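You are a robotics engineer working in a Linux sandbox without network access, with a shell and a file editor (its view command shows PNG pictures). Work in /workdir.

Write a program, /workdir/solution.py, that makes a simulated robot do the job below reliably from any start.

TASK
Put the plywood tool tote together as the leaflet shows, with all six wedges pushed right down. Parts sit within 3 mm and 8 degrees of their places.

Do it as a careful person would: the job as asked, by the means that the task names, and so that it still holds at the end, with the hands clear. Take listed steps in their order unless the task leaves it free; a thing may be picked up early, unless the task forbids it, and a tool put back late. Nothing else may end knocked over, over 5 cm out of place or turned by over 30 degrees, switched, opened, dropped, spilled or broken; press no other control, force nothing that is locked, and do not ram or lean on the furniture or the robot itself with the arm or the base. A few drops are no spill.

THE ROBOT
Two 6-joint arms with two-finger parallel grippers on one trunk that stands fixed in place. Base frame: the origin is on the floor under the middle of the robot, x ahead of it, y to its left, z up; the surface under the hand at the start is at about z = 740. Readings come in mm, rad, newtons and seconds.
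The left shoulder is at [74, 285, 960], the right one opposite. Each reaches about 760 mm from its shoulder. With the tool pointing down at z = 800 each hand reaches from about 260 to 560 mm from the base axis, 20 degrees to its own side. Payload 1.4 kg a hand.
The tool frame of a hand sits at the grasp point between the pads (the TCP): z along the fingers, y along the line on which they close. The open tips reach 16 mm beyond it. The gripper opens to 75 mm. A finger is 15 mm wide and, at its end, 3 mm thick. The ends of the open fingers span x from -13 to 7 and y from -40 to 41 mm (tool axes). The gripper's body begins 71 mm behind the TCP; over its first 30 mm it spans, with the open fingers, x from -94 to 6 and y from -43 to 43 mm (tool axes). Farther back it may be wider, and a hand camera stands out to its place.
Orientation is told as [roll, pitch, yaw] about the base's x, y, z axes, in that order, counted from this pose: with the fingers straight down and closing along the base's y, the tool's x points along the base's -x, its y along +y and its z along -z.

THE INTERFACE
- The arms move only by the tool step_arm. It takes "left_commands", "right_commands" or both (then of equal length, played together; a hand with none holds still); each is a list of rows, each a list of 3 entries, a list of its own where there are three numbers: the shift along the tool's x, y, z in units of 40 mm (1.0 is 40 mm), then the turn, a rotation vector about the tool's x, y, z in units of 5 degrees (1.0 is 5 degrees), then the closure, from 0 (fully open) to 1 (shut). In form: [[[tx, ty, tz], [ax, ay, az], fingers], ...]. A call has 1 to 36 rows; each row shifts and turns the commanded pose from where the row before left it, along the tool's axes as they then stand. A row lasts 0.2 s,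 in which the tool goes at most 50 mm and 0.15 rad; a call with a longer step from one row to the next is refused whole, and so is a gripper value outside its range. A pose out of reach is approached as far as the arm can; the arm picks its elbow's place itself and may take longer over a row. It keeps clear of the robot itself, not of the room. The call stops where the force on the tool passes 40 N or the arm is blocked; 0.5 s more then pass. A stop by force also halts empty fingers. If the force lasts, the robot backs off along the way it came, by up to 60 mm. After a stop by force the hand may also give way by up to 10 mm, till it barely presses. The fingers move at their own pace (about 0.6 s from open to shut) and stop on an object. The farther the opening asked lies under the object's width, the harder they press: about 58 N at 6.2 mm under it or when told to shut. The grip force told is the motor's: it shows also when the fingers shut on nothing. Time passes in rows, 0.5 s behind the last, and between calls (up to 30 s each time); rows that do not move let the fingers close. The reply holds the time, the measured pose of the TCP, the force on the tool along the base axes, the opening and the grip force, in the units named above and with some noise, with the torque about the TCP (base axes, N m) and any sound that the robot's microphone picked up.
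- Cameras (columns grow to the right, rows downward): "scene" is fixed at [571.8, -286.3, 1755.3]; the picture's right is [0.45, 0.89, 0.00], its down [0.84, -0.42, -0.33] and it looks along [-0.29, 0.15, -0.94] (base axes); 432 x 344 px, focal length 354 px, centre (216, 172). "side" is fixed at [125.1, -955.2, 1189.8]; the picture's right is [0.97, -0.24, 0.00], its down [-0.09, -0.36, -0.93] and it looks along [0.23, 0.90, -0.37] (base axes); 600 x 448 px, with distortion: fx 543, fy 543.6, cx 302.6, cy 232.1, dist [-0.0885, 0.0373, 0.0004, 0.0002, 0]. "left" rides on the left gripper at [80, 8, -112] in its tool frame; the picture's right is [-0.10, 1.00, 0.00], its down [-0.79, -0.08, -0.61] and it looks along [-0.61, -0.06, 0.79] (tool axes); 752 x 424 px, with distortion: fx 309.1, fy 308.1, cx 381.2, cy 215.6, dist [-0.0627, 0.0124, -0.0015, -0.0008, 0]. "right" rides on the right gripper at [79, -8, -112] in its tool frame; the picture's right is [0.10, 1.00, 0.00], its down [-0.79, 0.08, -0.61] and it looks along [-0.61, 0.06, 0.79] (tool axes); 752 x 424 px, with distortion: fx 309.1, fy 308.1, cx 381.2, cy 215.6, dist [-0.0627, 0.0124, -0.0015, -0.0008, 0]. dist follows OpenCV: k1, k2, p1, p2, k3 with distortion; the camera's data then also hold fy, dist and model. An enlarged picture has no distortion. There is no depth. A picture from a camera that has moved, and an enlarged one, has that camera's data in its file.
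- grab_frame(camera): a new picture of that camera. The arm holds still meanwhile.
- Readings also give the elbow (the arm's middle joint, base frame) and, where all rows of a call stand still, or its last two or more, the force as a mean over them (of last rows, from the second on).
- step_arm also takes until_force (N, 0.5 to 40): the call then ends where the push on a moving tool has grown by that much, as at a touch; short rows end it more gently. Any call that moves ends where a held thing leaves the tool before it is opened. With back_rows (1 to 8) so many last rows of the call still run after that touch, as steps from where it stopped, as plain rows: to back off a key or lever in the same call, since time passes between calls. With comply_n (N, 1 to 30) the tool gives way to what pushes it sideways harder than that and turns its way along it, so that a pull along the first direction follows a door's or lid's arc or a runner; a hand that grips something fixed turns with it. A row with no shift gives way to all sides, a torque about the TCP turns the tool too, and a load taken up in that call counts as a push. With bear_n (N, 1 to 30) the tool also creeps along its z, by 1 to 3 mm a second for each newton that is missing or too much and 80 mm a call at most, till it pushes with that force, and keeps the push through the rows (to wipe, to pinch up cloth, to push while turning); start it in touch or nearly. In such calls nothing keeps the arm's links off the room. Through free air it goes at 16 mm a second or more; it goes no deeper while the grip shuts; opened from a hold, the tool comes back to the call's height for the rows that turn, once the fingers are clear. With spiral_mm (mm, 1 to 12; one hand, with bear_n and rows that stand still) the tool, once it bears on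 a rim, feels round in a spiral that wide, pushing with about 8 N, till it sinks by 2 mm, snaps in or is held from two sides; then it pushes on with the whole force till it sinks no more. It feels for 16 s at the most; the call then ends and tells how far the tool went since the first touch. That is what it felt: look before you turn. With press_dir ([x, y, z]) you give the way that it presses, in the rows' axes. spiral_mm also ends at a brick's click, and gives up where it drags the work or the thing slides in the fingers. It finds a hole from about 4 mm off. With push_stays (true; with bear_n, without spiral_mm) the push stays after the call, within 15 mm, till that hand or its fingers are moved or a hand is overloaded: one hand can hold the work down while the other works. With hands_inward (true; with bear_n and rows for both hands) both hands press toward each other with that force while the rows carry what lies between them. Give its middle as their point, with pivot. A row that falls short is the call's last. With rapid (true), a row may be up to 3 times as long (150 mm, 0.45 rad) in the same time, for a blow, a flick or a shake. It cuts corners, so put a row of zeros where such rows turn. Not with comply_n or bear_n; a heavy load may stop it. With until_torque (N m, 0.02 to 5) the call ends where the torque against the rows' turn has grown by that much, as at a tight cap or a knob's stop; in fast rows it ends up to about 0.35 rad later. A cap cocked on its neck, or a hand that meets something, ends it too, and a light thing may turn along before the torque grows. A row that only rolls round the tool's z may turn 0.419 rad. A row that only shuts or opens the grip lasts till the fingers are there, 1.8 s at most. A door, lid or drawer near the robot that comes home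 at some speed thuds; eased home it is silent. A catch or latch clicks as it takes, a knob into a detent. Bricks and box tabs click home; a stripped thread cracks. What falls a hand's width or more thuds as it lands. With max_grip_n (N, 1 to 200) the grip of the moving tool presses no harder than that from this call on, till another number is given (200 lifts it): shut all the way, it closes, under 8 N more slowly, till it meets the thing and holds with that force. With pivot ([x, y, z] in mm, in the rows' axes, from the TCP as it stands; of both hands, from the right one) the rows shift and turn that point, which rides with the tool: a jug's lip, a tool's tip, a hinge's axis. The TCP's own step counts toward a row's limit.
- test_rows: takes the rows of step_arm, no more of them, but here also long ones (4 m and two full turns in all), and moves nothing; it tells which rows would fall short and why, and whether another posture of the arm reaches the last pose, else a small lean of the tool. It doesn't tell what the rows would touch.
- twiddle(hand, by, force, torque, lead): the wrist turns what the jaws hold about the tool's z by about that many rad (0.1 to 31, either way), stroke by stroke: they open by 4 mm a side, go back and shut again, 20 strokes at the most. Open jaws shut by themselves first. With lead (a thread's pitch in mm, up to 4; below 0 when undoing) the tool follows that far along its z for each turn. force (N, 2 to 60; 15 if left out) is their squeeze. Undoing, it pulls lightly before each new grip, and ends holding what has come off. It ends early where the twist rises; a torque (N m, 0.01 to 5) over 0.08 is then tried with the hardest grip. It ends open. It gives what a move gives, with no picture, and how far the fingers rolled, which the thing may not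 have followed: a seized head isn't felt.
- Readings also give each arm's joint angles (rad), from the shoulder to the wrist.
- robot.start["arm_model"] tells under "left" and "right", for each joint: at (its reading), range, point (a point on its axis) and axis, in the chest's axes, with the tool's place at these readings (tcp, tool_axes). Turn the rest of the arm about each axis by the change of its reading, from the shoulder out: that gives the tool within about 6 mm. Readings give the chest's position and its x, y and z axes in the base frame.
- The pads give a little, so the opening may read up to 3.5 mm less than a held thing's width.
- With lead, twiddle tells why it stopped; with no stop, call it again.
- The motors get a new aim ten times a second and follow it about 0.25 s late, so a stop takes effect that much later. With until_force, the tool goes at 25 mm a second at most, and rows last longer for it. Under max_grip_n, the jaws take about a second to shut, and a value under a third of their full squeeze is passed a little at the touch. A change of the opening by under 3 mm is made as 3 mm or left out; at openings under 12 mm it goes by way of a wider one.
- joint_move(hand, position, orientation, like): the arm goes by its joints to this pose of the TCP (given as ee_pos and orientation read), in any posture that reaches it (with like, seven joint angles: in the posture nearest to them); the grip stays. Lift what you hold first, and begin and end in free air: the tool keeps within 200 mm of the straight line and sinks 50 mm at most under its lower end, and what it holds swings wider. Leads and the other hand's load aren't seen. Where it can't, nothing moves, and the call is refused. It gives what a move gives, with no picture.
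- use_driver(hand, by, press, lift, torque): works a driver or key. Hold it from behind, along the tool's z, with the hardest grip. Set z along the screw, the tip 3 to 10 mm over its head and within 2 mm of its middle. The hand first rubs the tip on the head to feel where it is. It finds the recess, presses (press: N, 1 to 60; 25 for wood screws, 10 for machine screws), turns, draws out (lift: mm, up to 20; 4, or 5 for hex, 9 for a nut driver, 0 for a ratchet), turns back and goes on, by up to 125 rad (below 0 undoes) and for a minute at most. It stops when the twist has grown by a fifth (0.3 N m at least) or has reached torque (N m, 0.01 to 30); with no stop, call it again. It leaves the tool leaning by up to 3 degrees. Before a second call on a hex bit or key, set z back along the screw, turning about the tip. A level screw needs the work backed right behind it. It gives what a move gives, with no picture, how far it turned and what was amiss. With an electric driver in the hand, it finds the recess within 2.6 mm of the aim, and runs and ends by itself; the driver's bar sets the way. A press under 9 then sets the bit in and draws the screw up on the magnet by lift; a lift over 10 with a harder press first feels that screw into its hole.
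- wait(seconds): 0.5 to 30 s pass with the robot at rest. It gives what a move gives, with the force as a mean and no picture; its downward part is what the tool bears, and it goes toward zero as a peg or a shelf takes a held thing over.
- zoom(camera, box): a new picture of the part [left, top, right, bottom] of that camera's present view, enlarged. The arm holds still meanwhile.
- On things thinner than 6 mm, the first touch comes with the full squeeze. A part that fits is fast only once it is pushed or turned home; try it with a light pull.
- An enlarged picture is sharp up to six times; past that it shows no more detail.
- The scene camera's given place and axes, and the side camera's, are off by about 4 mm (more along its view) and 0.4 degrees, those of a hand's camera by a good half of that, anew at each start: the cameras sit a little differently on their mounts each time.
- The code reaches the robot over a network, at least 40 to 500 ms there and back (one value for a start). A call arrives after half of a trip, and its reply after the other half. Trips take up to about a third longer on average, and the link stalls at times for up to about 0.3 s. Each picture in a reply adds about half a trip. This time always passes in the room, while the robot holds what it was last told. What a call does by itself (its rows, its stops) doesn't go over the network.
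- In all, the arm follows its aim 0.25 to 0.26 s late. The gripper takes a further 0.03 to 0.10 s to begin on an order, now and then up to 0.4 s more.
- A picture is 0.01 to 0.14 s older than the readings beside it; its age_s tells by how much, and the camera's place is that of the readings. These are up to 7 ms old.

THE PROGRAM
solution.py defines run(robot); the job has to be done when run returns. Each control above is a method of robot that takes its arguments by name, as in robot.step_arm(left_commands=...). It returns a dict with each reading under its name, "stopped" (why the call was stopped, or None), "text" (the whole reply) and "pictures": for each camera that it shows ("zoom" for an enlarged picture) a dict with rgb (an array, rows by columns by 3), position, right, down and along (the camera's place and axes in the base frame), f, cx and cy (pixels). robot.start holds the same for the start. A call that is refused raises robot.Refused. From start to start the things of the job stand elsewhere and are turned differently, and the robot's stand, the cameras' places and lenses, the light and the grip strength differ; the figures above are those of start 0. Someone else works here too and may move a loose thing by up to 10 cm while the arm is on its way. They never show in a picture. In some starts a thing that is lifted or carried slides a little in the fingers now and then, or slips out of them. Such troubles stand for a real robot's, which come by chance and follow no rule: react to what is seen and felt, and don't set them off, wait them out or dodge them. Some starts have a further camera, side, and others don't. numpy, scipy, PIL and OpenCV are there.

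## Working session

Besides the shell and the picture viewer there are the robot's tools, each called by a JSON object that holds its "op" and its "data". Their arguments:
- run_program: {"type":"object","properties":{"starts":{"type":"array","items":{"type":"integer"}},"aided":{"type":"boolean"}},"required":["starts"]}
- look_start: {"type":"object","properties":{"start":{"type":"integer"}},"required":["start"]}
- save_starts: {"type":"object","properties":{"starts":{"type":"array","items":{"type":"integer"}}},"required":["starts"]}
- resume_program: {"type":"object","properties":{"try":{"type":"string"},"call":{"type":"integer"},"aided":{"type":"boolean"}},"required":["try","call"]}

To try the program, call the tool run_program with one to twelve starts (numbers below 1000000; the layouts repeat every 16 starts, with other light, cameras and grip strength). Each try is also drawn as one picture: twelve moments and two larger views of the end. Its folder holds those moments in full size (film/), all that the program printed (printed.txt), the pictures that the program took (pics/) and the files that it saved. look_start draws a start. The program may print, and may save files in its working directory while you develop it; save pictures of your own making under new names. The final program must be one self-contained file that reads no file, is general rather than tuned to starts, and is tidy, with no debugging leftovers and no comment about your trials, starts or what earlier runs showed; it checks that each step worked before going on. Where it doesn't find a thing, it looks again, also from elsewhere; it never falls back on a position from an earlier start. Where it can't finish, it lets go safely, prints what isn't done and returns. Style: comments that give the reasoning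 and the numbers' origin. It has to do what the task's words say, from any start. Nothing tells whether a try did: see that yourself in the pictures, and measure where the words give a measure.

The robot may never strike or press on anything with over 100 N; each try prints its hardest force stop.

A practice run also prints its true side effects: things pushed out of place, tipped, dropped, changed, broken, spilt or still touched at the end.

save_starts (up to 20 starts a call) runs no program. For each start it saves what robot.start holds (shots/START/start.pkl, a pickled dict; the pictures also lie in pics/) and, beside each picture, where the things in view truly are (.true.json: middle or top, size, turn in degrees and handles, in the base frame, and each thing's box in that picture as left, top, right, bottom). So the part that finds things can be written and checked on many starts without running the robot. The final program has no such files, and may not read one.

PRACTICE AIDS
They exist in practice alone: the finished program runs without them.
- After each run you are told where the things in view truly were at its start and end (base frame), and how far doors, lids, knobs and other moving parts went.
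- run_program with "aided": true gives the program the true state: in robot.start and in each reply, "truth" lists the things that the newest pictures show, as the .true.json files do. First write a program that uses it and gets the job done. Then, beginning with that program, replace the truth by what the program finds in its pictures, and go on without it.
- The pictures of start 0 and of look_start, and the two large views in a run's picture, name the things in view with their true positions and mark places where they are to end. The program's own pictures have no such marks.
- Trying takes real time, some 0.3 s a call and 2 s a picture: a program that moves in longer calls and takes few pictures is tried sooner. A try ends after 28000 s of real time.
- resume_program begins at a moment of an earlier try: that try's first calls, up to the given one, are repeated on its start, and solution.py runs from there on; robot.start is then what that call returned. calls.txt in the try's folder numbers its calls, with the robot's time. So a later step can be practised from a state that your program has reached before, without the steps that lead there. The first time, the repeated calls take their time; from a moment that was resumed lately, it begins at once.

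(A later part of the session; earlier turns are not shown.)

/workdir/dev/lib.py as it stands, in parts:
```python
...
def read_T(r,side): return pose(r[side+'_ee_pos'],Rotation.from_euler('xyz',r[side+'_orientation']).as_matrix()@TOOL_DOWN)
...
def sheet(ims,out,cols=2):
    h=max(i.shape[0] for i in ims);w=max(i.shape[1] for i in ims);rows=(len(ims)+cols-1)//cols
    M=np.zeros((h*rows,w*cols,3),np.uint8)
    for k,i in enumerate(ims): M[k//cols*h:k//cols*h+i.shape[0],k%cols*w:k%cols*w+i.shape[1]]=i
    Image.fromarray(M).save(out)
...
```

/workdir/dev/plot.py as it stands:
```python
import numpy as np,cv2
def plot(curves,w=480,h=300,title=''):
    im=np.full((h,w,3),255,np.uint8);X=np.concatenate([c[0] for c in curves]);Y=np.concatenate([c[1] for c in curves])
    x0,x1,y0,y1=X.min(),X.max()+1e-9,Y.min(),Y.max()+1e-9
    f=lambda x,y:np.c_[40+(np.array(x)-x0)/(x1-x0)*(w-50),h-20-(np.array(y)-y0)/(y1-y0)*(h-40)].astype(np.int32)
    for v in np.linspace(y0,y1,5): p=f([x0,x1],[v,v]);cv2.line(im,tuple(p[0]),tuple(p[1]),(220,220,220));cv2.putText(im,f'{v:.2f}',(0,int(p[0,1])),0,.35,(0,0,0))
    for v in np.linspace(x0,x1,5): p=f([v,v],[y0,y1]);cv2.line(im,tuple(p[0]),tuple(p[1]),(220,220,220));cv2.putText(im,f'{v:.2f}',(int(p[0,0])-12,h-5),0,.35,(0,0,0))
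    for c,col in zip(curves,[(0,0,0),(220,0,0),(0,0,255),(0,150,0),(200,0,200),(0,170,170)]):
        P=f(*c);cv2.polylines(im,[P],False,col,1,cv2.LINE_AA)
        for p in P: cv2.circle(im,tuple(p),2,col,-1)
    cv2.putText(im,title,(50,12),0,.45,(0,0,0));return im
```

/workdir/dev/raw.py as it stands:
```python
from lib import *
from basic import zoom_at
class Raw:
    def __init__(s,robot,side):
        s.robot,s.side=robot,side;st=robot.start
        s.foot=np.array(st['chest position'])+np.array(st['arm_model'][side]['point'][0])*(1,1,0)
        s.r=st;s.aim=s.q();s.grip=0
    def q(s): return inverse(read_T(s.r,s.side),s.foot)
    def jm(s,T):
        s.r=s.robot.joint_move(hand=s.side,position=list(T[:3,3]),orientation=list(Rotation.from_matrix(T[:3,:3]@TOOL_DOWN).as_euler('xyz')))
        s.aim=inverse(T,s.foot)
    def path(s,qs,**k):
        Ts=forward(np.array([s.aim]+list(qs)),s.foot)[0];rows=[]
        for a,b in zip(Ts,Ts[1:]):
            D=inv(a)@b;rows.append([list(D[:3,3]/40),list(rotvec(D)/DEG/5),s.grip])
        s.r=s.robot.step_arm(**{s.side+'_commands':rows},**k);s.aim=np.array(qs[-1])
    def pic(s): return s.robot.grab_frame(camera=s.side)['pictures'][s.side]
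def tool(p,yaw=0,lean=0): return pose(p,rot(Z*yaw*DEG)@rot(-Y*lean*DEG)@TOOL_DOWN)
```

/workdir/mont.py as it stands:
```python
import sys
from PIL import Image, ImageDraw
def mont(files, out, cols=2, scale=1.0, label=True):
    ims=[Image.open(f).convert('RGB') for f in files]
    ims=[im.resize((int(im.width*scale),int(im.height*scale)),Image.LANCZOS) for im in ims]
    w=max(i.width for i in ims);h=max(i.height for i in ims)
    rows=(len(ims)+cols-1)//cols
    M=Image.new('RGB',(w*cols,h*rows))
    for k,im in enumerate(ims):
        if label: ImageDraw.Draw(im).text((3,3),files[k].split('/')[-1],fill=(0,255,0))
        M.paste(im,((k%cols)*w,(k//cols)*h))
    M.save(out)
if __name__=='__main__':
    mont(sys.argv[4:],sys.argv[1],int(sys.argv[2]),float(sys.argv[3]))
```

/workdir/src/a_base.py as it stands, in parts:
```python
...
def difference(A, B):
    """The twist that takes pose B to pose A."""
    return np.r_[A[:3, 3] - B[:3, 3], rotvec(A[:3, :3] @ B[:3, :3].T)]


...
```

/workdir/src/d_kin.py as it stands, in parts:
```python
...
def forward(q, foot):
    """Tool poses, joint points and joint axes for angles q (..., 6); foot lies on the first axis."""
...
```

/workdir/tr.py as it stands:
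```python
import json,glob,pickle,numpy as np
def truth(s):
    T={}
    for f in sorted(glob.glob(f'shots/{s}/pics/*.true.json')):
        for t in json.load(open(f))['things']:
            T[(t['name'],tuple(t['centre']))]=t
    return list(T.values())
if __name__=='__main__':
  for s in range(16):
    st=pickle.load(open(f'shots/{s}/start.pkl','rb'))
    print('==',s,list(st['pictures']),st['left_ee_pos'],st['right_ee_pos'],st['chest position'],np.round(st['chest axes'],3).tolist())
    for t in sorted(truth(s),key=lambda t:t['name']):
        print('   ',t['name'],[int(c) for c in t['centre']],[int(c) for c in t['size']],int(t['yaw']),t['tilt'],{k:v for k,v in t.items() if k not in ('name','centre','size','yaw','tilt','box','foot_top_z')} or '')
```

{"op": "run_program", "data": {"starts": [2,3]}}

```text
start 2: the program crashed; ended at 441 s after 166 calls; force stops 0; side effects: none; picture: runs/009_start2/film.png
truly, at the start (base frame, mm): tote floor middle [516.0, 42.0, 758.0], turned -99.0 degrees; handle bar middle [644.0, 66.0, 767.0], turned -91.0 degrees; tote end middle [517.0, 422.0, 824.0], turned 1.0 degrees; tote side middle [518.0, 367.0, 776.0], turned 1.0 degrees; tote divider middle [520.0, 312.0, 776.0], turned 1.0 degrees; tote end middle [514.0, -370.0, 824.0], turned -1.0 degrees; tote side middle [515.0, -315.0, 776.0], turned -1.0 degrees; tote divider middle [515.0, -260.0, 776.0], turned -1.0 degrees; wedge middle [370.0, 145.0, 770.0], turned -90.0 degrees; wedge middle [336.0, 127.0, 763.0], turned 123.0 degrees; wedge middle [370.0, 53.0, 770.0], turned -90.0 degrees; wedge middle [370.0, 7.0, 770.0], turned -90.0 degrees; wedge middle [404.0, -19.0, 763.0], turned -177.0 degrees; wedge middle [403.0, -108.0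, 763.0], turned -58.0 degrees; wedge block middle [370.0, 30.0, 754.0], turned -90.0 degrees; left panel holder middle [518.0, 367.0, 752.0], turned -89.0 degrees
truly, at the end (base frame, mm): tote floor middle [516.0, 42.0, 758.0], turned -99.0 degrees; handle bar middle [644.0, 66.0, 767.0], turned -91.0 degrees; tote end middle [517.0, 422.0, 824.0], turned 1.0 degrees; tote side middle [518.0, 367.0, 776.0], turned 1.0 degrees; tote divider middle [520.0, 312.0, 776.0], turned 1.0 degrees; tote end middle [514.0, -370.0, 824.0], turned -1.0 degrees; tote side middle [515.0, -315.0, 776.0], turned -1.0 degrees; tote divider middle [515.0, -260.0, 776.0], turned -1.0 degrees; wedge middle [370.0, 145.0, 770.0], turned -90.0 degrees; wedge middle [336.0, 127.0, 763.0], turned 123.0 degrees; wedge middle [370.0, 53.0, 770.0], turned -90.0 degrees; wedge middle [370.0, 7.0, 770.0], turned -90.0 degrees; wedge middle [404.0, -19.0, 763.0], turned -177.0 degrees; wedge middle [403.0, -108.0, 763.0], turned -58.0 degrees; right panel holder middle [515.0, -315.0, 752.0], turned -91.0 degrees; handle rest middle [644.0, 66.0, 749.0], turned -91.0 degrees
Traceback (most recent call last):
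  File "solution.py", line 14, in run
    R.path([t+A*a*(-1)**i for i,a in enumerate(np.linspace(1,lo,N)) for _ in range(hold)]+[t]);out['dither'].append((kind,A,R.q()-t,difference(read_T(R.r,'right'),forward(t,R.foot)[0])))
    ~~~~~~^^^^^^^^^^^^^^^^^^^^^^^^^^^^^^^^^^^^^^^^^^^^^^^^^^^^^^^^^^^^^^^^^^^^^^^^^^^^^^^^^^^^
  File "/workdir/dev/raw.py", line 16, in path
    s.r=s.robot.step_arm(**{s.side+'_commands':rows},**k);s.aim=np.array(qs[-1])
        ~~~~~~~~~~~~~~~~^^^^^^^^^^^^^^^^^^^^^^^^^^^^^^^^^
Refused: row 2 steps farther than a row can; nothing moved

start 3: the program crashed; ended at 324 s after 145 calls; force stops 0; side effects: none; picture: runs/009_start3/film.png
truly, at the start (base frame, mm): tote floor middle [363.0, 34.0, 758.0], turned 77.0 degrees; handle bar middle [505.0, 60.0, 767.0], turned -88.0 degrees; tote end middle [359.0, 442.0, 824.0], turned 4.0 degrees; tote side middle [362.0, 387.0, 776.0], turned 4.0 degrees; tote divider middle [366.0, 333.0, 776.0], turned 4.0 degrees; tote end middle [332.0, -348.0, 824.0], turned 6.0 degrees; tote side middle [326.0, -293.0, 776.0], turned 6.0 degrees; tote divider middle [320.0, -238.0, 776.0], turned 6.0 degrees; wedge middle [193.0, 167.0, 763.0], turned -171.0 degrees; wedge middle [191.0, 75.0, 763.0], turned -98.0 degrees; wedge middle [224.0, 119.0, 770.0], turned -89.0 degrees; wedge middle [225.0, 73.0, 770.0], turned -89.0 degrees; wedge middle [225.0, 27.0, 770.0], turned -89.0 degrees; wedge middle [225.0, -19.0, 770.0], turned -89.0 degrees; wedge block middle [224.0, 96.0, 754.0], turned -89.0 degrees; left panel holder middle [362.0, 387.0, 752.0], turned -86.0 degrees
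truly, at the end (base frame, mm): tote floor middle [363.0, 34.0, 758.0], turned 77.0 degrees; handle bar middle [505.0, 60.0, 767.0], turned -88.0 degrees; tote end middle [359.0, 442.0, 824.0], turned 4.0 degrees; tote side middle [362.0, 387.0, 776.0], turned 4.0 degrees; tote divider middle [366.0, 333.0, 776.0], turned 4.0 degrees; tote end middle [332.0, -348.0, 824.0], turned 6.0 degrees; tote side middle [326.0, -293.0, 776.0], turned 6.0 degrees; tote divider middle [320.0, -238.0, 776.0], turned 6.0 degrees; wedge middle [193.0, 167.0, 763.0], turned -171.0 degrees; wedge middle [191.0, 75.0, 763.0], turned -98.0 degrees; wedge middle [224.0, 119.0, 770.0], turned -89.0 degrees; wedge middle [225.0, 73.0, 770.0], turned -89.0 degrees; wedge middle [225.0, 27.0, 770.0], turned -89.0 degrees; wedge middle [225.0, -19.0, 770.0], turned -89.0 degrees; leaflet middle [653.0, -22.0, 873.0], turned -92.0 degrees; handle rest middle [505.0, 60.0, 749.0], turned -88.0 degrees
Traceback (most recent call last):
  File "solution.py", line 14, in run
    R.path([t+A*a*(-1)**i for i,a in enumerate(np.linspace(1,lo,N)) for _ in range(hold)]+[t]);out['dither'].append((kind,A,R.q()-t,difference(read_T(R.r,'right'),forward(t,R.foot)[0])))
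    ~~~~~~^^^^^^^^^^^^^^^^^^^^^^^^^^^^^^^^^^^^^^^^^^^^^^^^^^^^^^^^^^^^^^^^^^^^^^^^^^^^^^^^^^^^
  File "/workdir/dev/raw.py", line 16, in path
    s.r=s.robot.step_arm(**{s.side+'_commands':rows},**k);s.aim=np.array(qs[-1])
        ~~~~~~~~~~~~~~~~^^^^^^^^^^^^^^^^^^^^^^^^^^^^^^^^^
Refused: row 2 steps farther than a row can; nothing moved
```

View /workdir/tmp/m1.png

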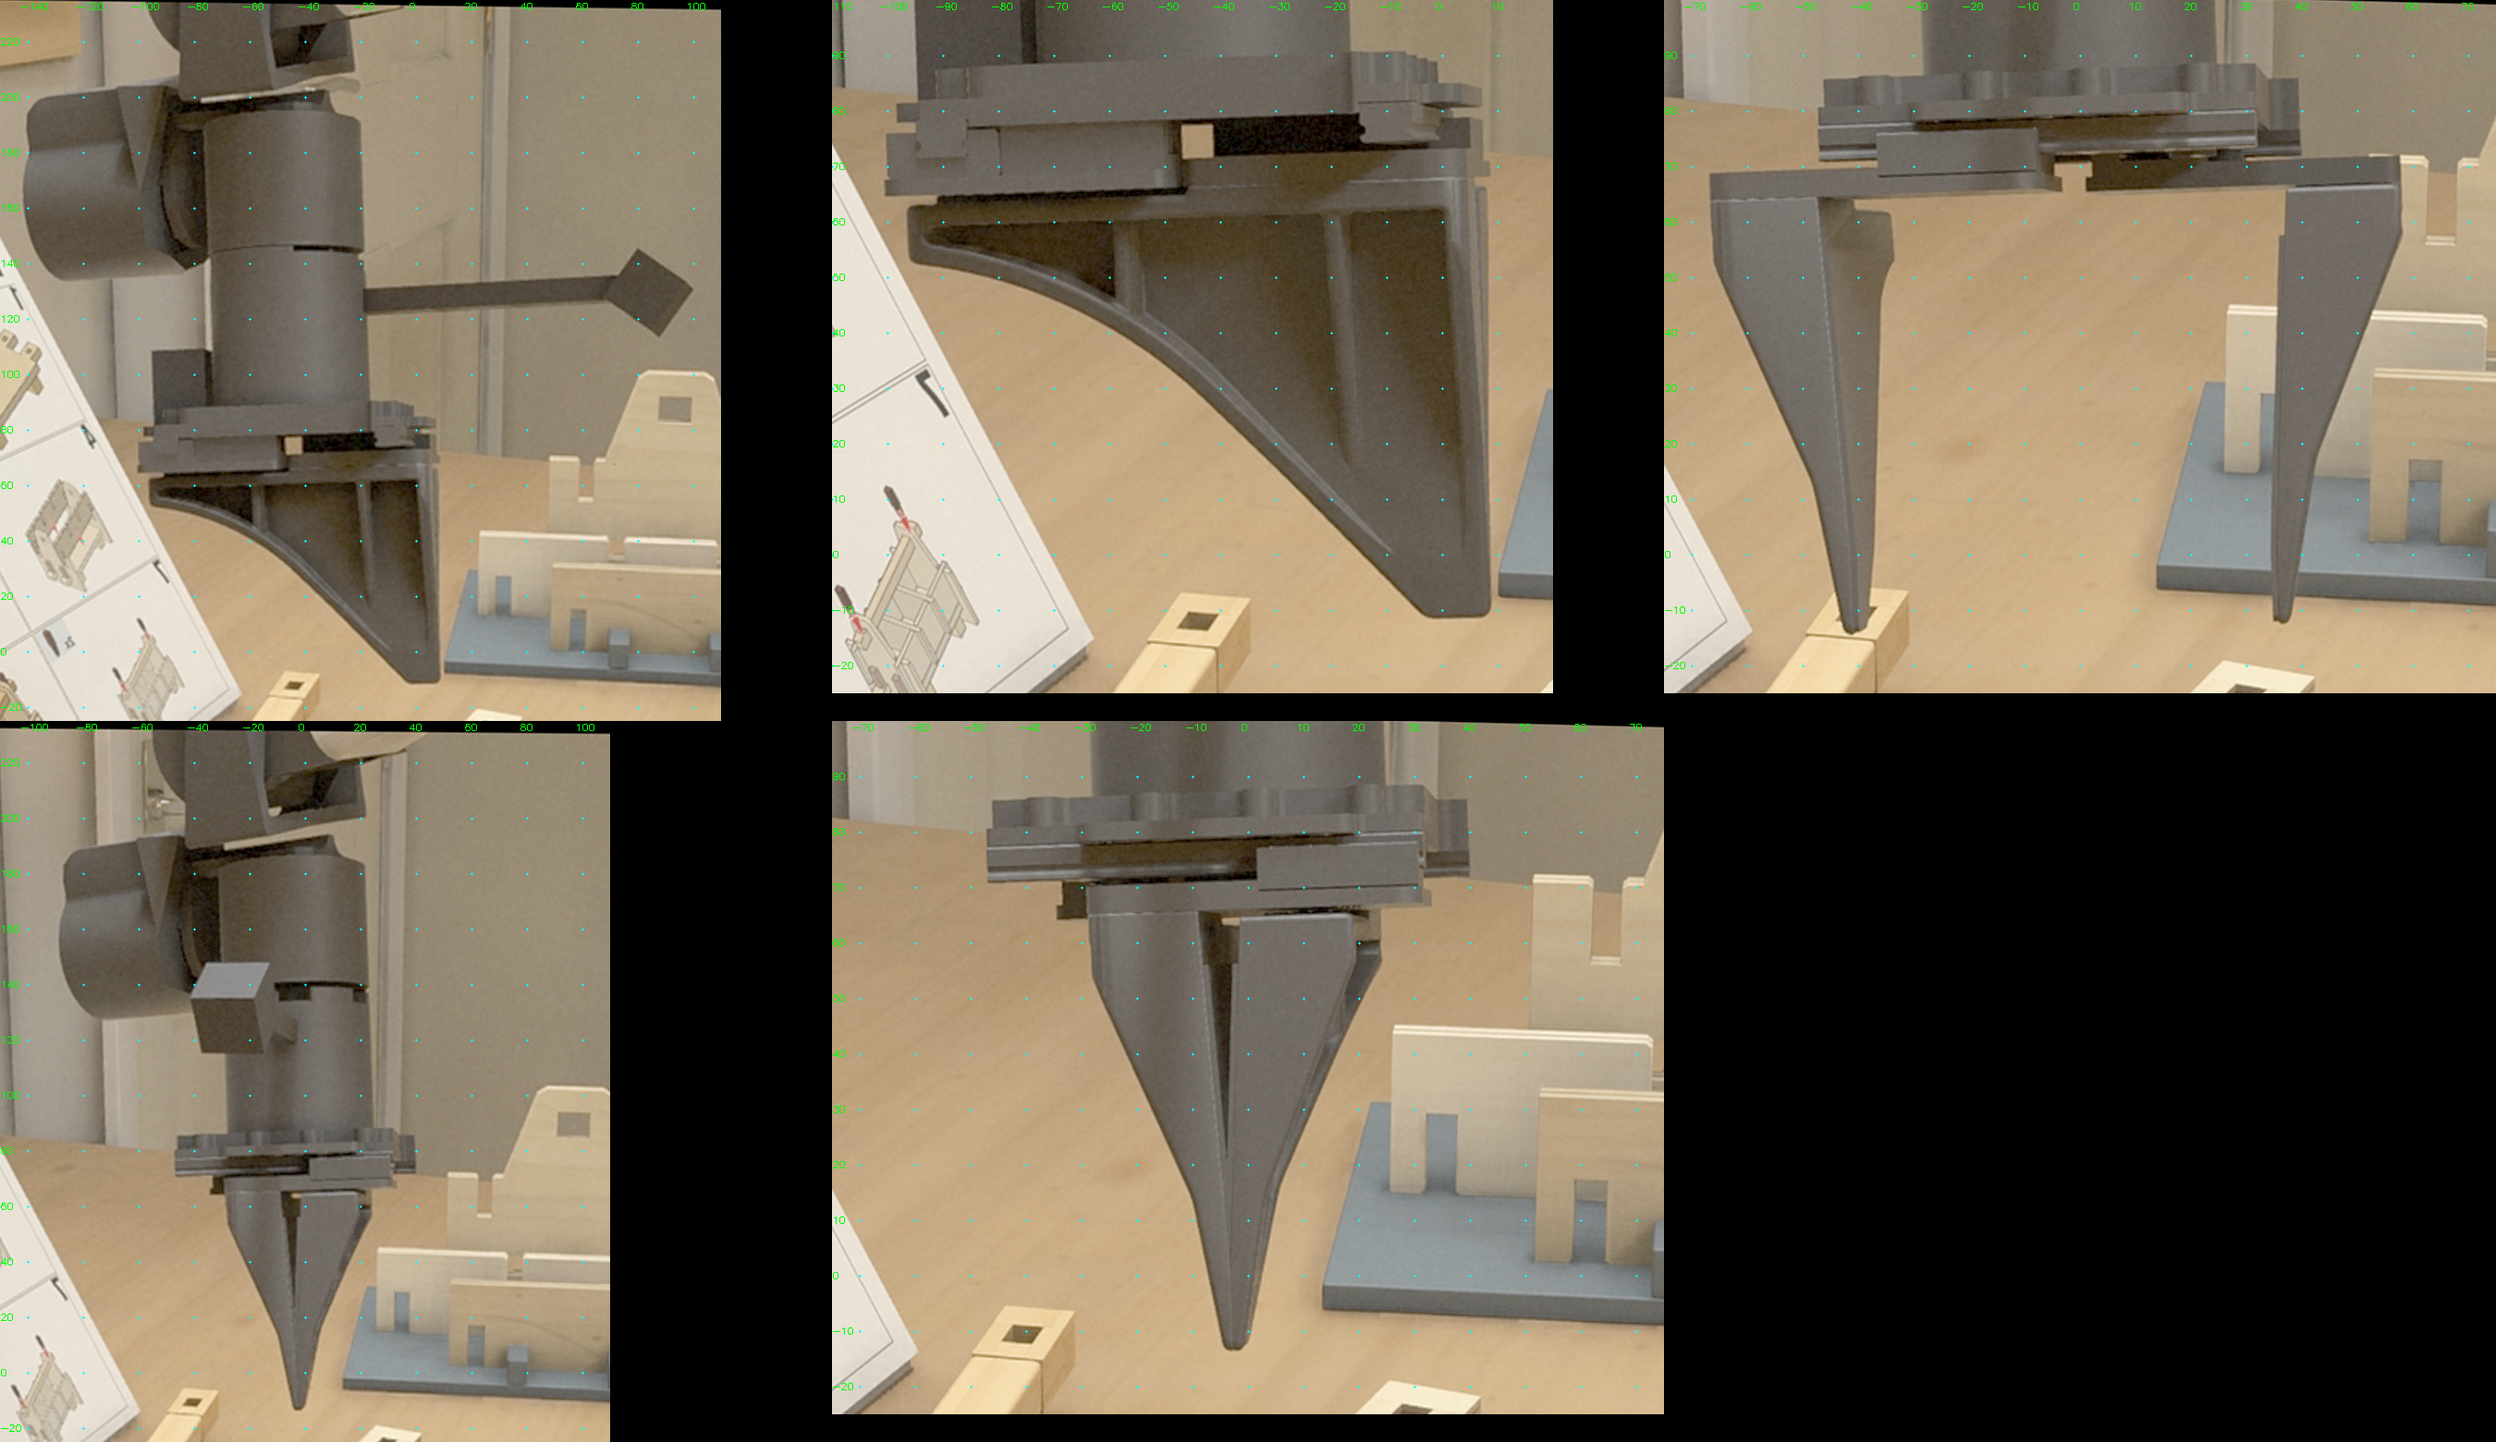

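```bash
cd /workdir
cat > solution.py <<'E'
import sys; sys.path.insert(0,'/workdir/dev')
from raw import *
def run(robot):
    st=robot.start;R=Raw(robot,'right');L=Raw(robot,'left');out=dict(start=st,pulse=[],dither=[])
    L.jm(tool([150,560,1000],70));rng=np.random.default_rng(int(st['right_ee_pos'][0]*10))
    for P in (tool([430,-130,880],20,15),tool([560,-150,880],80,30)):
        R.jm(P);q0=R.aim.copy();R.path([R.q()])
        for n in range(45):
            q=R.q();h=rng.uniform(.2,1,6)*np.array([.9,2.0,1.6,2.2,2.2,2.0])*DEG*np.where(rng.random(6)<.5+.3*np.tanh((q0-q)/DEG),1,-1)
            R.path([q+h,q]);out['pulse'].append((h,R.q()-q))
        for n in range(40):
            t=q0+rng.normal(0,.3,6)*DEG;kind=n%4;N,lo,hold=[(8,.2,1),(16,.2,1),(30,.3,1),(8,.2,2)][kind]
            A=np.array([.55,1.5,-1.0,1.2,-1.2,1.1])*DEG*(1 if hold==1 else .8)*rng.choice([-1,1])
            R.path([t+A*a*(-1)**i for i,a in enumerate(np.linspace(1,lo,N)) for _ in range(hold)]+[t]);out['dither'].append((kind,A,R.q()-t,difference(read_T(R.r,'right'),forward(t,R.foot)[0])))
        pickle.dump(out,open('log.pkl','wb'))
E
```

```text
(no output)
```

{"op": "run_program", "data": {"starts": [2,3]}}

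```text
start 2: the program ran to its end; ended at 487 s after 175 calls; force stops 0; side effects: none; picture: runs/010_start2/film.png
truly, at the start (base frame, mm): tote floor middle [516.0, 42.0, 758.0], turned -99.0 degrees; handle bar middle [644.0, 66.0, 767.0], turned -91.0 degrees; tote end middle [517.0, 422.0, 824.0], turned 1.0 degrees; tote side middle [518.0, 367.0, 776.0], turned 1.0 degrees; tote divider middle [520.0, 312.0, 776.0], turned 1.0 degrees; tote end middle [514.0, -370.0, 824.0], turned -1.0 degrees; tote side middle [515.0, -315.0, 776.0], turned -1.0 degrees; tote divider middle [515.0, -260.0, 776.0], turned -1.0 degrees; wedge middle [370.0, 145.0, 770.0], turned -90.0 degrees; wedge middle [336.0, 127.0, 763.0], turned 123.0 degrees; wedge middle [370.0, 53.0, 770.0], turned -90.0 degrees; wedge middle [370.0, 7.0, 770.0], turned -90.0 degrees; wedge middle [404.0, -19.0, 763.0], turned -177.0 degrees; wedge middle [403.0, -108.0, 763.0], turned -58.0 degrees; wedge block middle [370.0, 30.0, 754.0], turned -90.0 degrees; left panel holder middle [518.0, 367.0, 752.0], turned -89.0 degrees
truly, at the end (base frame, mm): tote floor middle [516.0, 42.0, 758.0], turned -99.0 degrees; handle bar middle [644.0, 66.0, 767.0], turned -91.0 degrees; tote end middle [517.0, 422.0, 824.0], turned 1.0 degrees; tote side middle [518.0, 367.0, 776.0], turned 1.0 degrees; tote divider middle [520.0, 312.0, 776.0], turned 1.0 degrees; tote end middle [514.0, -370.0, 824.0], turned -1.0 degrees; tote side middle [515.0, -315.0, 776.0], turned -1.0 degrees; tote divider middle [515.0, -260.0, 776.0], turned -1.0 degrees; wedge middle [370.0, 145.0, 770.0], turned -90.0 degrees; wedge middle [336.0, 127.0, 763.0], turned 123.0 degrees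; wedge middle [370.0, 53.0, 770.0], turned -90.0 degrees; wedge middle [370.0, 7.0, 770.0], turned -90.0 degrees; wedge middle [404.0, -19.0, 763.0], turned -177.0 degrees; wedge middle [403.0, -108.0, 763.0], turned -58.0 degrees; right panel holder middle [515.0, -315.0, 752.0], turned -91.0 degrees; handle rest middle [644.0, 66.0, 749.0], turned -91.0 degrees

start 3: the program ran to its end; ended at 464 s after 175 calls; force stops 0; side effects: none; picture: runs/010_start3/film.png
truly, at the start (base frame, mm): tote floor middle [363.0, 34.0, 758.0], turned 77.0 degrees; handle bar middle [505.0, 60.0, 767.0], turned -88.0 degrees; tote end middle [359.0, 442.0, 824.0], turned 4.0 degrees; tote side middle [362.0, 387.0, 776.0], turned 4.0 degrees; tote divider middle [366.0, 333.0, 776.0], turned 4.0 degrees; tote end middle [332.0, -348.0, 824.0], turned 6.0 degrees; tote side middle [326.0, -293.0, 776.0], turned 6.0 degrees; tote divider middle [320.0, -238.0, 776.0], turned 6.0 degrees; wedge middle [193.0, 167.0, 763.0], turned -171.0 degrees; wedge middle [191.0, 75.0, 763.0], turned -98.0 degrees; wedge middle [224.0, 119.0, 770.0], turned -89.0 degrees; wedge middle [225.0, 73.0, 770.0], turned -89.0 degrees; wedge middle [225.0, 27.0, 770.0], turned -89.0 degrees; wedge middle [225.0, -19.0, 770.0], turned -89.0 degrees; wedge block middle [224.0, 96.0, 754.0], turned -89.0 degrees; left panel holder middle [362.0, 387.0, 752.0], turned -86.0 degrees
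truly, at the end (base frame, mm): tote floor middle [363.0, 34.0, 758.0], turned 77.0 degrees; handle bar middle [505.0, 60.0, 767.0], turned -88.0 degrees; tote end middle [359.0, 442.0, 824.0], turned 4.0 degrees; tote side middle [362.0, 387.0, 776.0], turned 4.0 degrees; tote divider middle [366.0, 333.0, 776.0], turned 4.0 degrees; tote end middle [332.0, -348.0, 824.0], turned 6.0 degrees; tote side middle [326.0, -293.0, 776.0], turned 6.0 degrees; tote divider middle [320.0, -238.0, 776.0], turned 6.0 degrees; wedge middle [193.0, 167.0, 763.0], turned -171.0 degrees; wedge middle [191.0, 75.0, 763.0], turned -98.0 degrees; wedge middle [224.0, 119.0, 770.0], turned -89.0 degrees; wedge middle [225.0, 73.0, 770.0], turned -89.0 degrees; wedge middle [225.0, 27.0, 770.0], turned -89.0 degrees; wedge middle [225.0, -19.0, 770.0], turned -89.0 degrees; leaflet middle [653.0, -22.0, 873.0], turned -92.0 degrees; handle rest middle [505.0, 60.0, 749.0], turned -88.0 degrees
```

```bash
cd /workdir/dev; python3 - <<'E'
from lib import *
from plot import plot
ims=[]
Ds=[pickle.load(open(f'/workdir/runs/010_start{s}/log.pkl','rb')) for s in (2,3)]
for j in range(6):
    cs=[]
    for D in Ds:
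      for part in (slice(0,45),slice(45,90)):
        a=np.array([(h[j],d[j]) for h,d in D['pulse'][part]])/DEG
        if len(a): a=a[np.argsort(a[:,0])];cs.append((a[:,0],a[:,1]))
    ims.append(plot(cs,560,300,f'j{j+1} move vs pulse'))
sheet(ims,'/workdir/tmp/m1.png',3)
for D in Ds:
  for part in (slice(0,40),slice(40,80)):
    for k in range(4):
        a=np.array([np.r_[d/DEG,e[:3]] for kk,A,d,e in D['dither'][part] if kk==k])
        if len(a): print(k,'mean',a.mean(0)[:6],'sd',a.std(0))
E
```

```text
0 mean [ 0.06  0.11  0.04  0.04 -0.14  0.02] sd [0.08 0.23 0.18 0.11 0.09 0.07 0.57 0.44 1.21]
1 mean [ 0.02  0.19  0.03  0.03 -0.12  0.03] sd [0.06 0.08 0.13 0.2  0.09 0.09 0.84 0.52 0.77]
2 mean [ 0.08  0.12  0.    0.1  -0.15  0.02] sd [0.05 0.1  0.12 0.18 0.08 0.06 0.55 0.35 0.89]
3 mean [ 0.06  0.12  0.    0.14 -0.18  0.07] sd [0.07 0.07 0.17 0.16 0.11 0.09 0.66 0.49 0.96]
0 mean [-0.1   0.15 -0.14  0.17  0.1  -0.09] sd [0.06 0.25 0.22 0.19 0.09 0.08 0.75 0.5  2.01]
1 mean [-0.07  0.3  -0.49  0.5   0.06 -0.04] sd [0.08 0.18 0.78 0.44 0.08 0.11 1.26 0.7  2.7 ]
2 mean [-0.08  0.27 -0.28  0.28  0.06 -0.08] sd [0.07 0.23 0.53 0.28 0.11 0.12 1.27 0.56 1.84]
3 mean [-0.1   0.16 -0.25  0.27  0.06 -0.11] sd [0.07 0.28 0.47 0.27 0.09 0.13 0.74 0.53 1.96]
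0 mean [ 0.06  0.06  0.13  0.   -0.03  0.05] sd [0.09 0.24 0.19 0.12 0.09 0.1  0.74 0.67 1.81]
1 mean [ 0.04  0.02  0.1  -0.    0.06  0.01] sd [0.09 0.21 0.22 0.12 0.08 0.1  0.72 0.65 0.98]
2 mean [ 0.06 -0.07  0.16 -0.01 -0.03  0.08] sd [0.05 0.14 0.14 0.14 0.09 0.1  0.52 0.41 0.58]
3 mean [0.01 0.01 0.12 0.04 0.01 0.1 ] sd [0.09 0.14 0.18 0.09 0.07 0.1  0.66 0.76 0.73]
0 mean [-0.05  0.22 -0.31  0.45 -0.05 -0.13] sd [0.09 0.2  0.48 0.28 0.07 0.19 1.   0.81 1.85]
1 mean [-0.04  0.25 -0.34  0.46 -0.04 -0.13] sd [0.07 0.14 0.41 0.22 0.08 0.07 0.87 0.54 1.6 ]
2 mean [-0.06  0.31 -0.6   0.64 -0.07 -0.24] sd [0.06 0.22 0.4  0.27 0.08 0.12 0.87 0.53 1.46]
3 mean [-0.07  0.39 -0.67  0.64 -0.06 -0.21] sd [0.05 0.24 0.39 0.28 0.07 0.14 0.61 0.37 2.16]
```

View /workdir/tmp/m1.png

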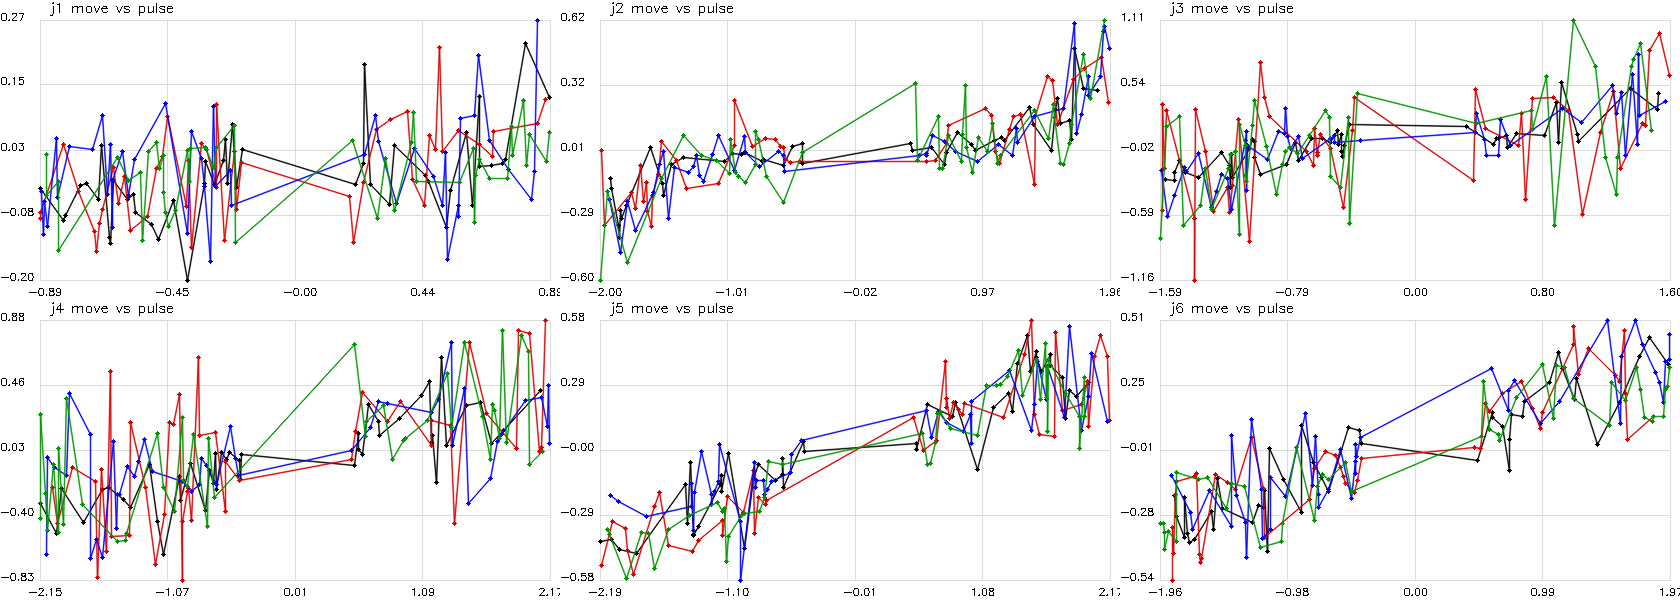

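```bash
cd /workdir
python3 - <<'E'
from tr import *
for s in range(16):
    for t in truth(s):
        if t['name'] not in ('tote floor','handle bar','wedge block','tote end','tote side','tote divider','wedge','left panel holder','right panel holder','handle rest'):
            b=[x for x in truth(s) if x['name']=='handle bar'][0]
            print(s,t['name'],t['centre'],t['size'],t['yaw'],t['tilt'],t['foot_top_z'],'bar',b['centre'],b['yaw'])
E
python3 mont.py tmp/m1.png 4 1.0 $(for s in $(seq 0 15); do echo shots/$s/pics/000_scene.png; done)
```

```text
(no output)
```

View /workdir/tmp/m1.png

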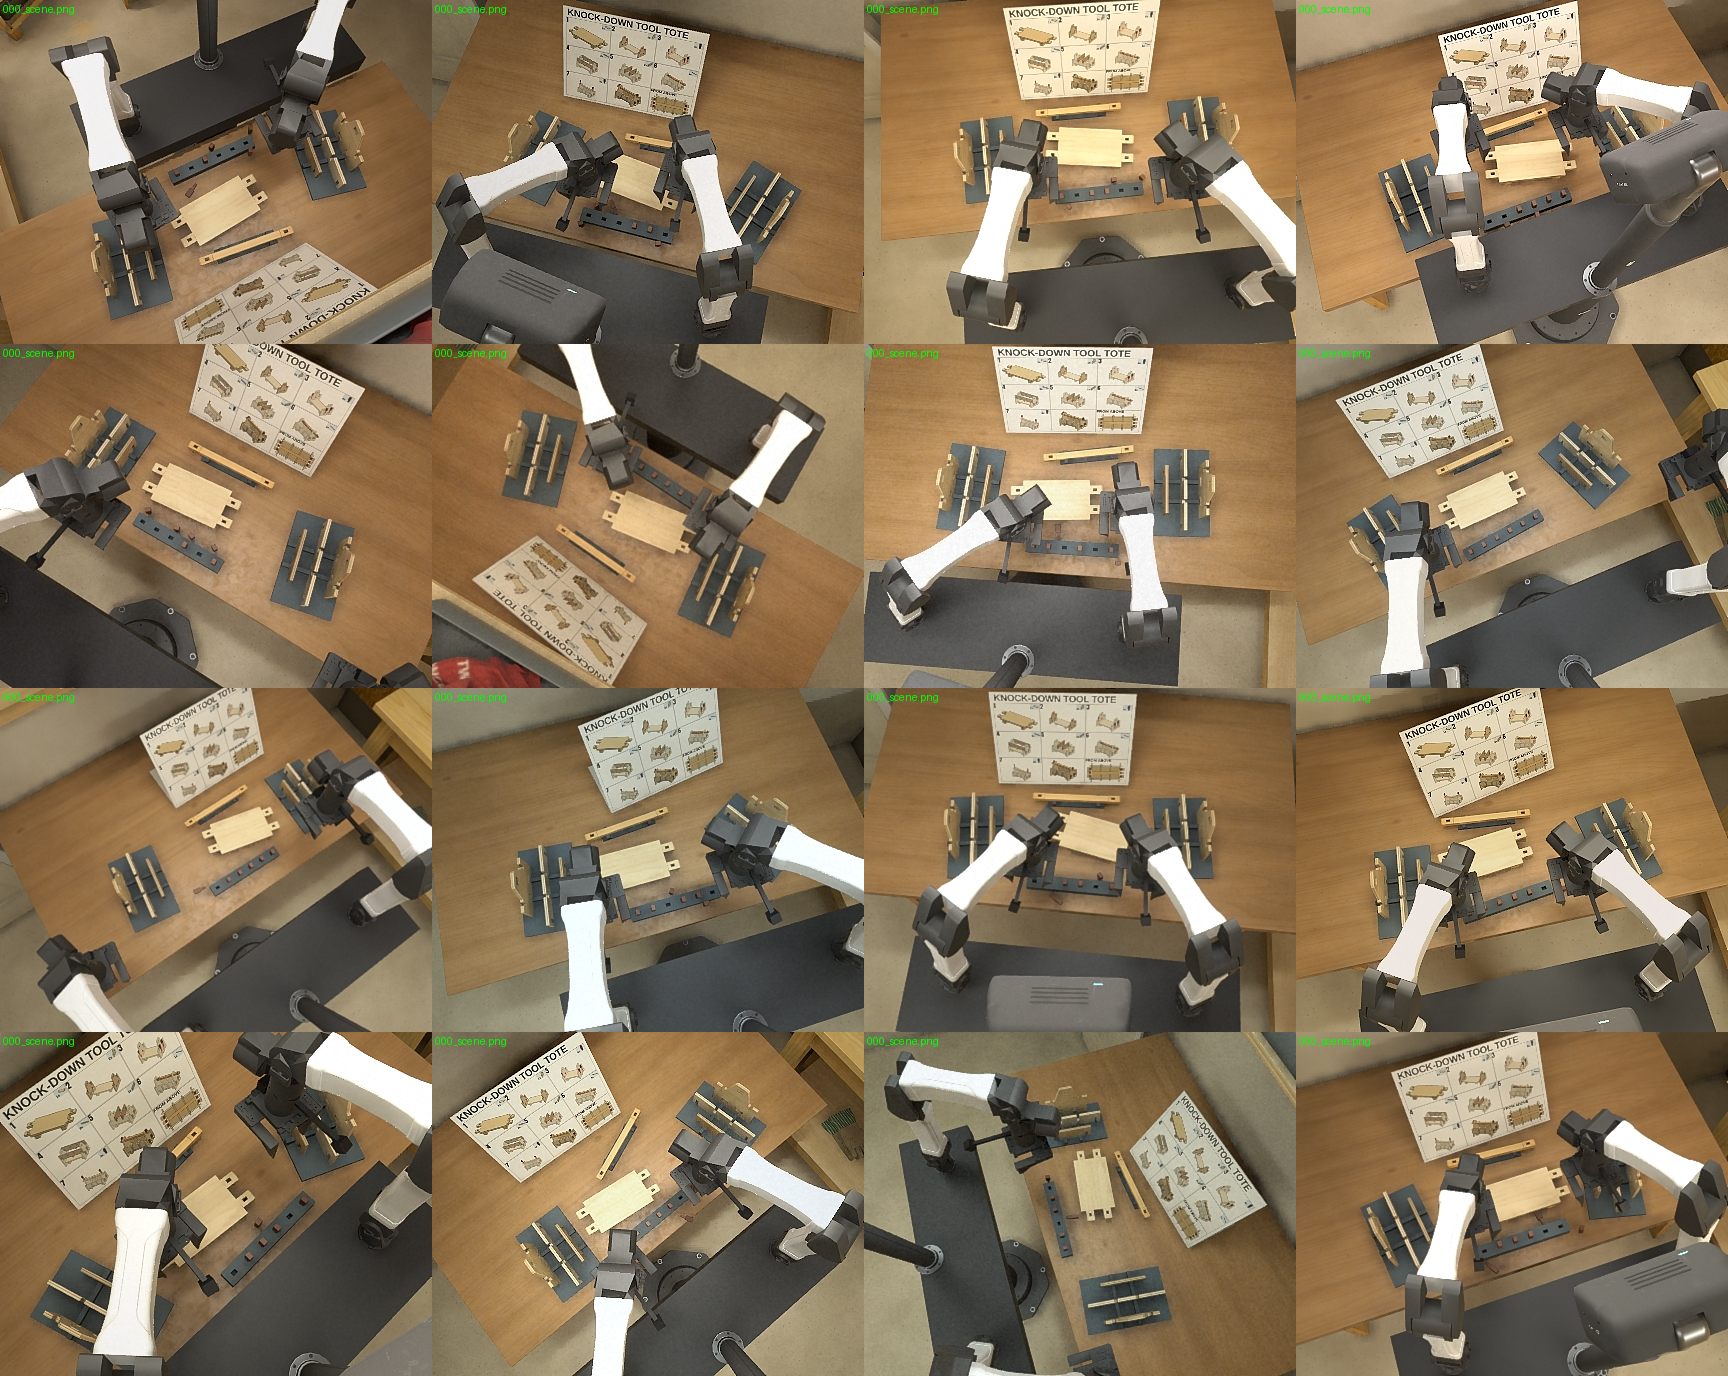

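```bash
cd /workdir/dev; python3 - <<'E'
from lib import *
for s in range(16):
    st=pickle.load(open(f'/workdir/shots/{s}/start.pkl','rb'))
    print(s,np.round(st['pictures']['scene']['position']),round(st['pictures']['scene']['f']),np.round(st['pictures']['side']['position']),np.round(st['left_ee_pos']),np.round(st['right_ee_pos']))
ims=[]
for s,c in ((2,'scene'),(2,'side'),(14,'scene'),(14,'side')):
    st=pickle.load(open(f'/workdir/shots/{s}/start.pkl','rb'));im=cv2.resize(st['pictures'][c]['rgb'],(0,0),fx=2,fy=2,interpolation=cv2.INTER_CUBIC)
    ims.append(cv2.copyMakeBorder((255*(im/255.)**.7).astype(np.uint8),0,896-im.shape[0],0,1200-im.shape[1],0))
sheet(ims,'/workdir/tmp/m1.png',2)
E
```

```text
0 [ 572. -286. 1755.] 354 [ 125. -955. 1190.] [273.  24. 977.] [ 313. -355.  976.]
1 [  -0. -158. 2112.] 473 [ 208.  795. 1173.] [261.  77. 977.] [ 299. -147. 1019.]
2 [ 250.  104. 1822.] 342 [ -21.  813. 1073.] [340. 200. 978.] [ 306. -130. 1009.]
3 [-182.  293. 2070.] 473 [ 146. -764. 1285.] [322. 227. 976.] [266. -65. 978.]
4 [ 305. -181. 1846.] 392 [ -38.  724. 1091.] [ 303.  135. 1015.] [ 263. -461. 1013.]
5 [ 486.  171. 2156.] 473 [ 167.  895. 1218.] [ 287.  273. 1034.] [272. -18. 977.]
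6 [ 198. -154. 2169.] 473 [  36. -931. 1158.] [273.  17. 978.] [ 306. -248. 1004.]
7 [ 226.   64. 1838.] 342 [-300.  998. 1283.] [328. 222. 977.] [ 277. -442.  975.]
8 [ 242.  119. 1830.] 311 [-142. -757. 1200.] [299. 397. 975.] [ 323. -324. 1001.]
9 [ 175.  195. 1795.] 346 [   40. -1095.  1111.] [283. 269. 976.] [267. -51. 978.]
10 [  -6.  -16. 2120.] 473 [  56.  832. 1167.] [307. 135. 976.] [ 302. -140.  976.]
11 [  59.   52. 2108.] 473 [ -194. -1081.  1132.] [307. 133. 976.] [ 292. -163. 1002.]
12 [ 116.  106. 1804.] 469 [ -37. -920. 1211.] [271.  38. 977.] [ 299. -255.  998.]
13 [ 309.   -4. 1810.] 318 [-139. -776. 1166.] [264.  76. 977.] [ 325. -221.  977.]
14 [ 333. -301. 1794.] 308 [ -83.  704. 1250.] [ 299.  146. 1028.] [ 281. -435.  974.]
15 [ -41.  190. 2062.] 473 [  97.  826. 1112.] [290. 163. 976.] [ 302. -140.  977.]
```

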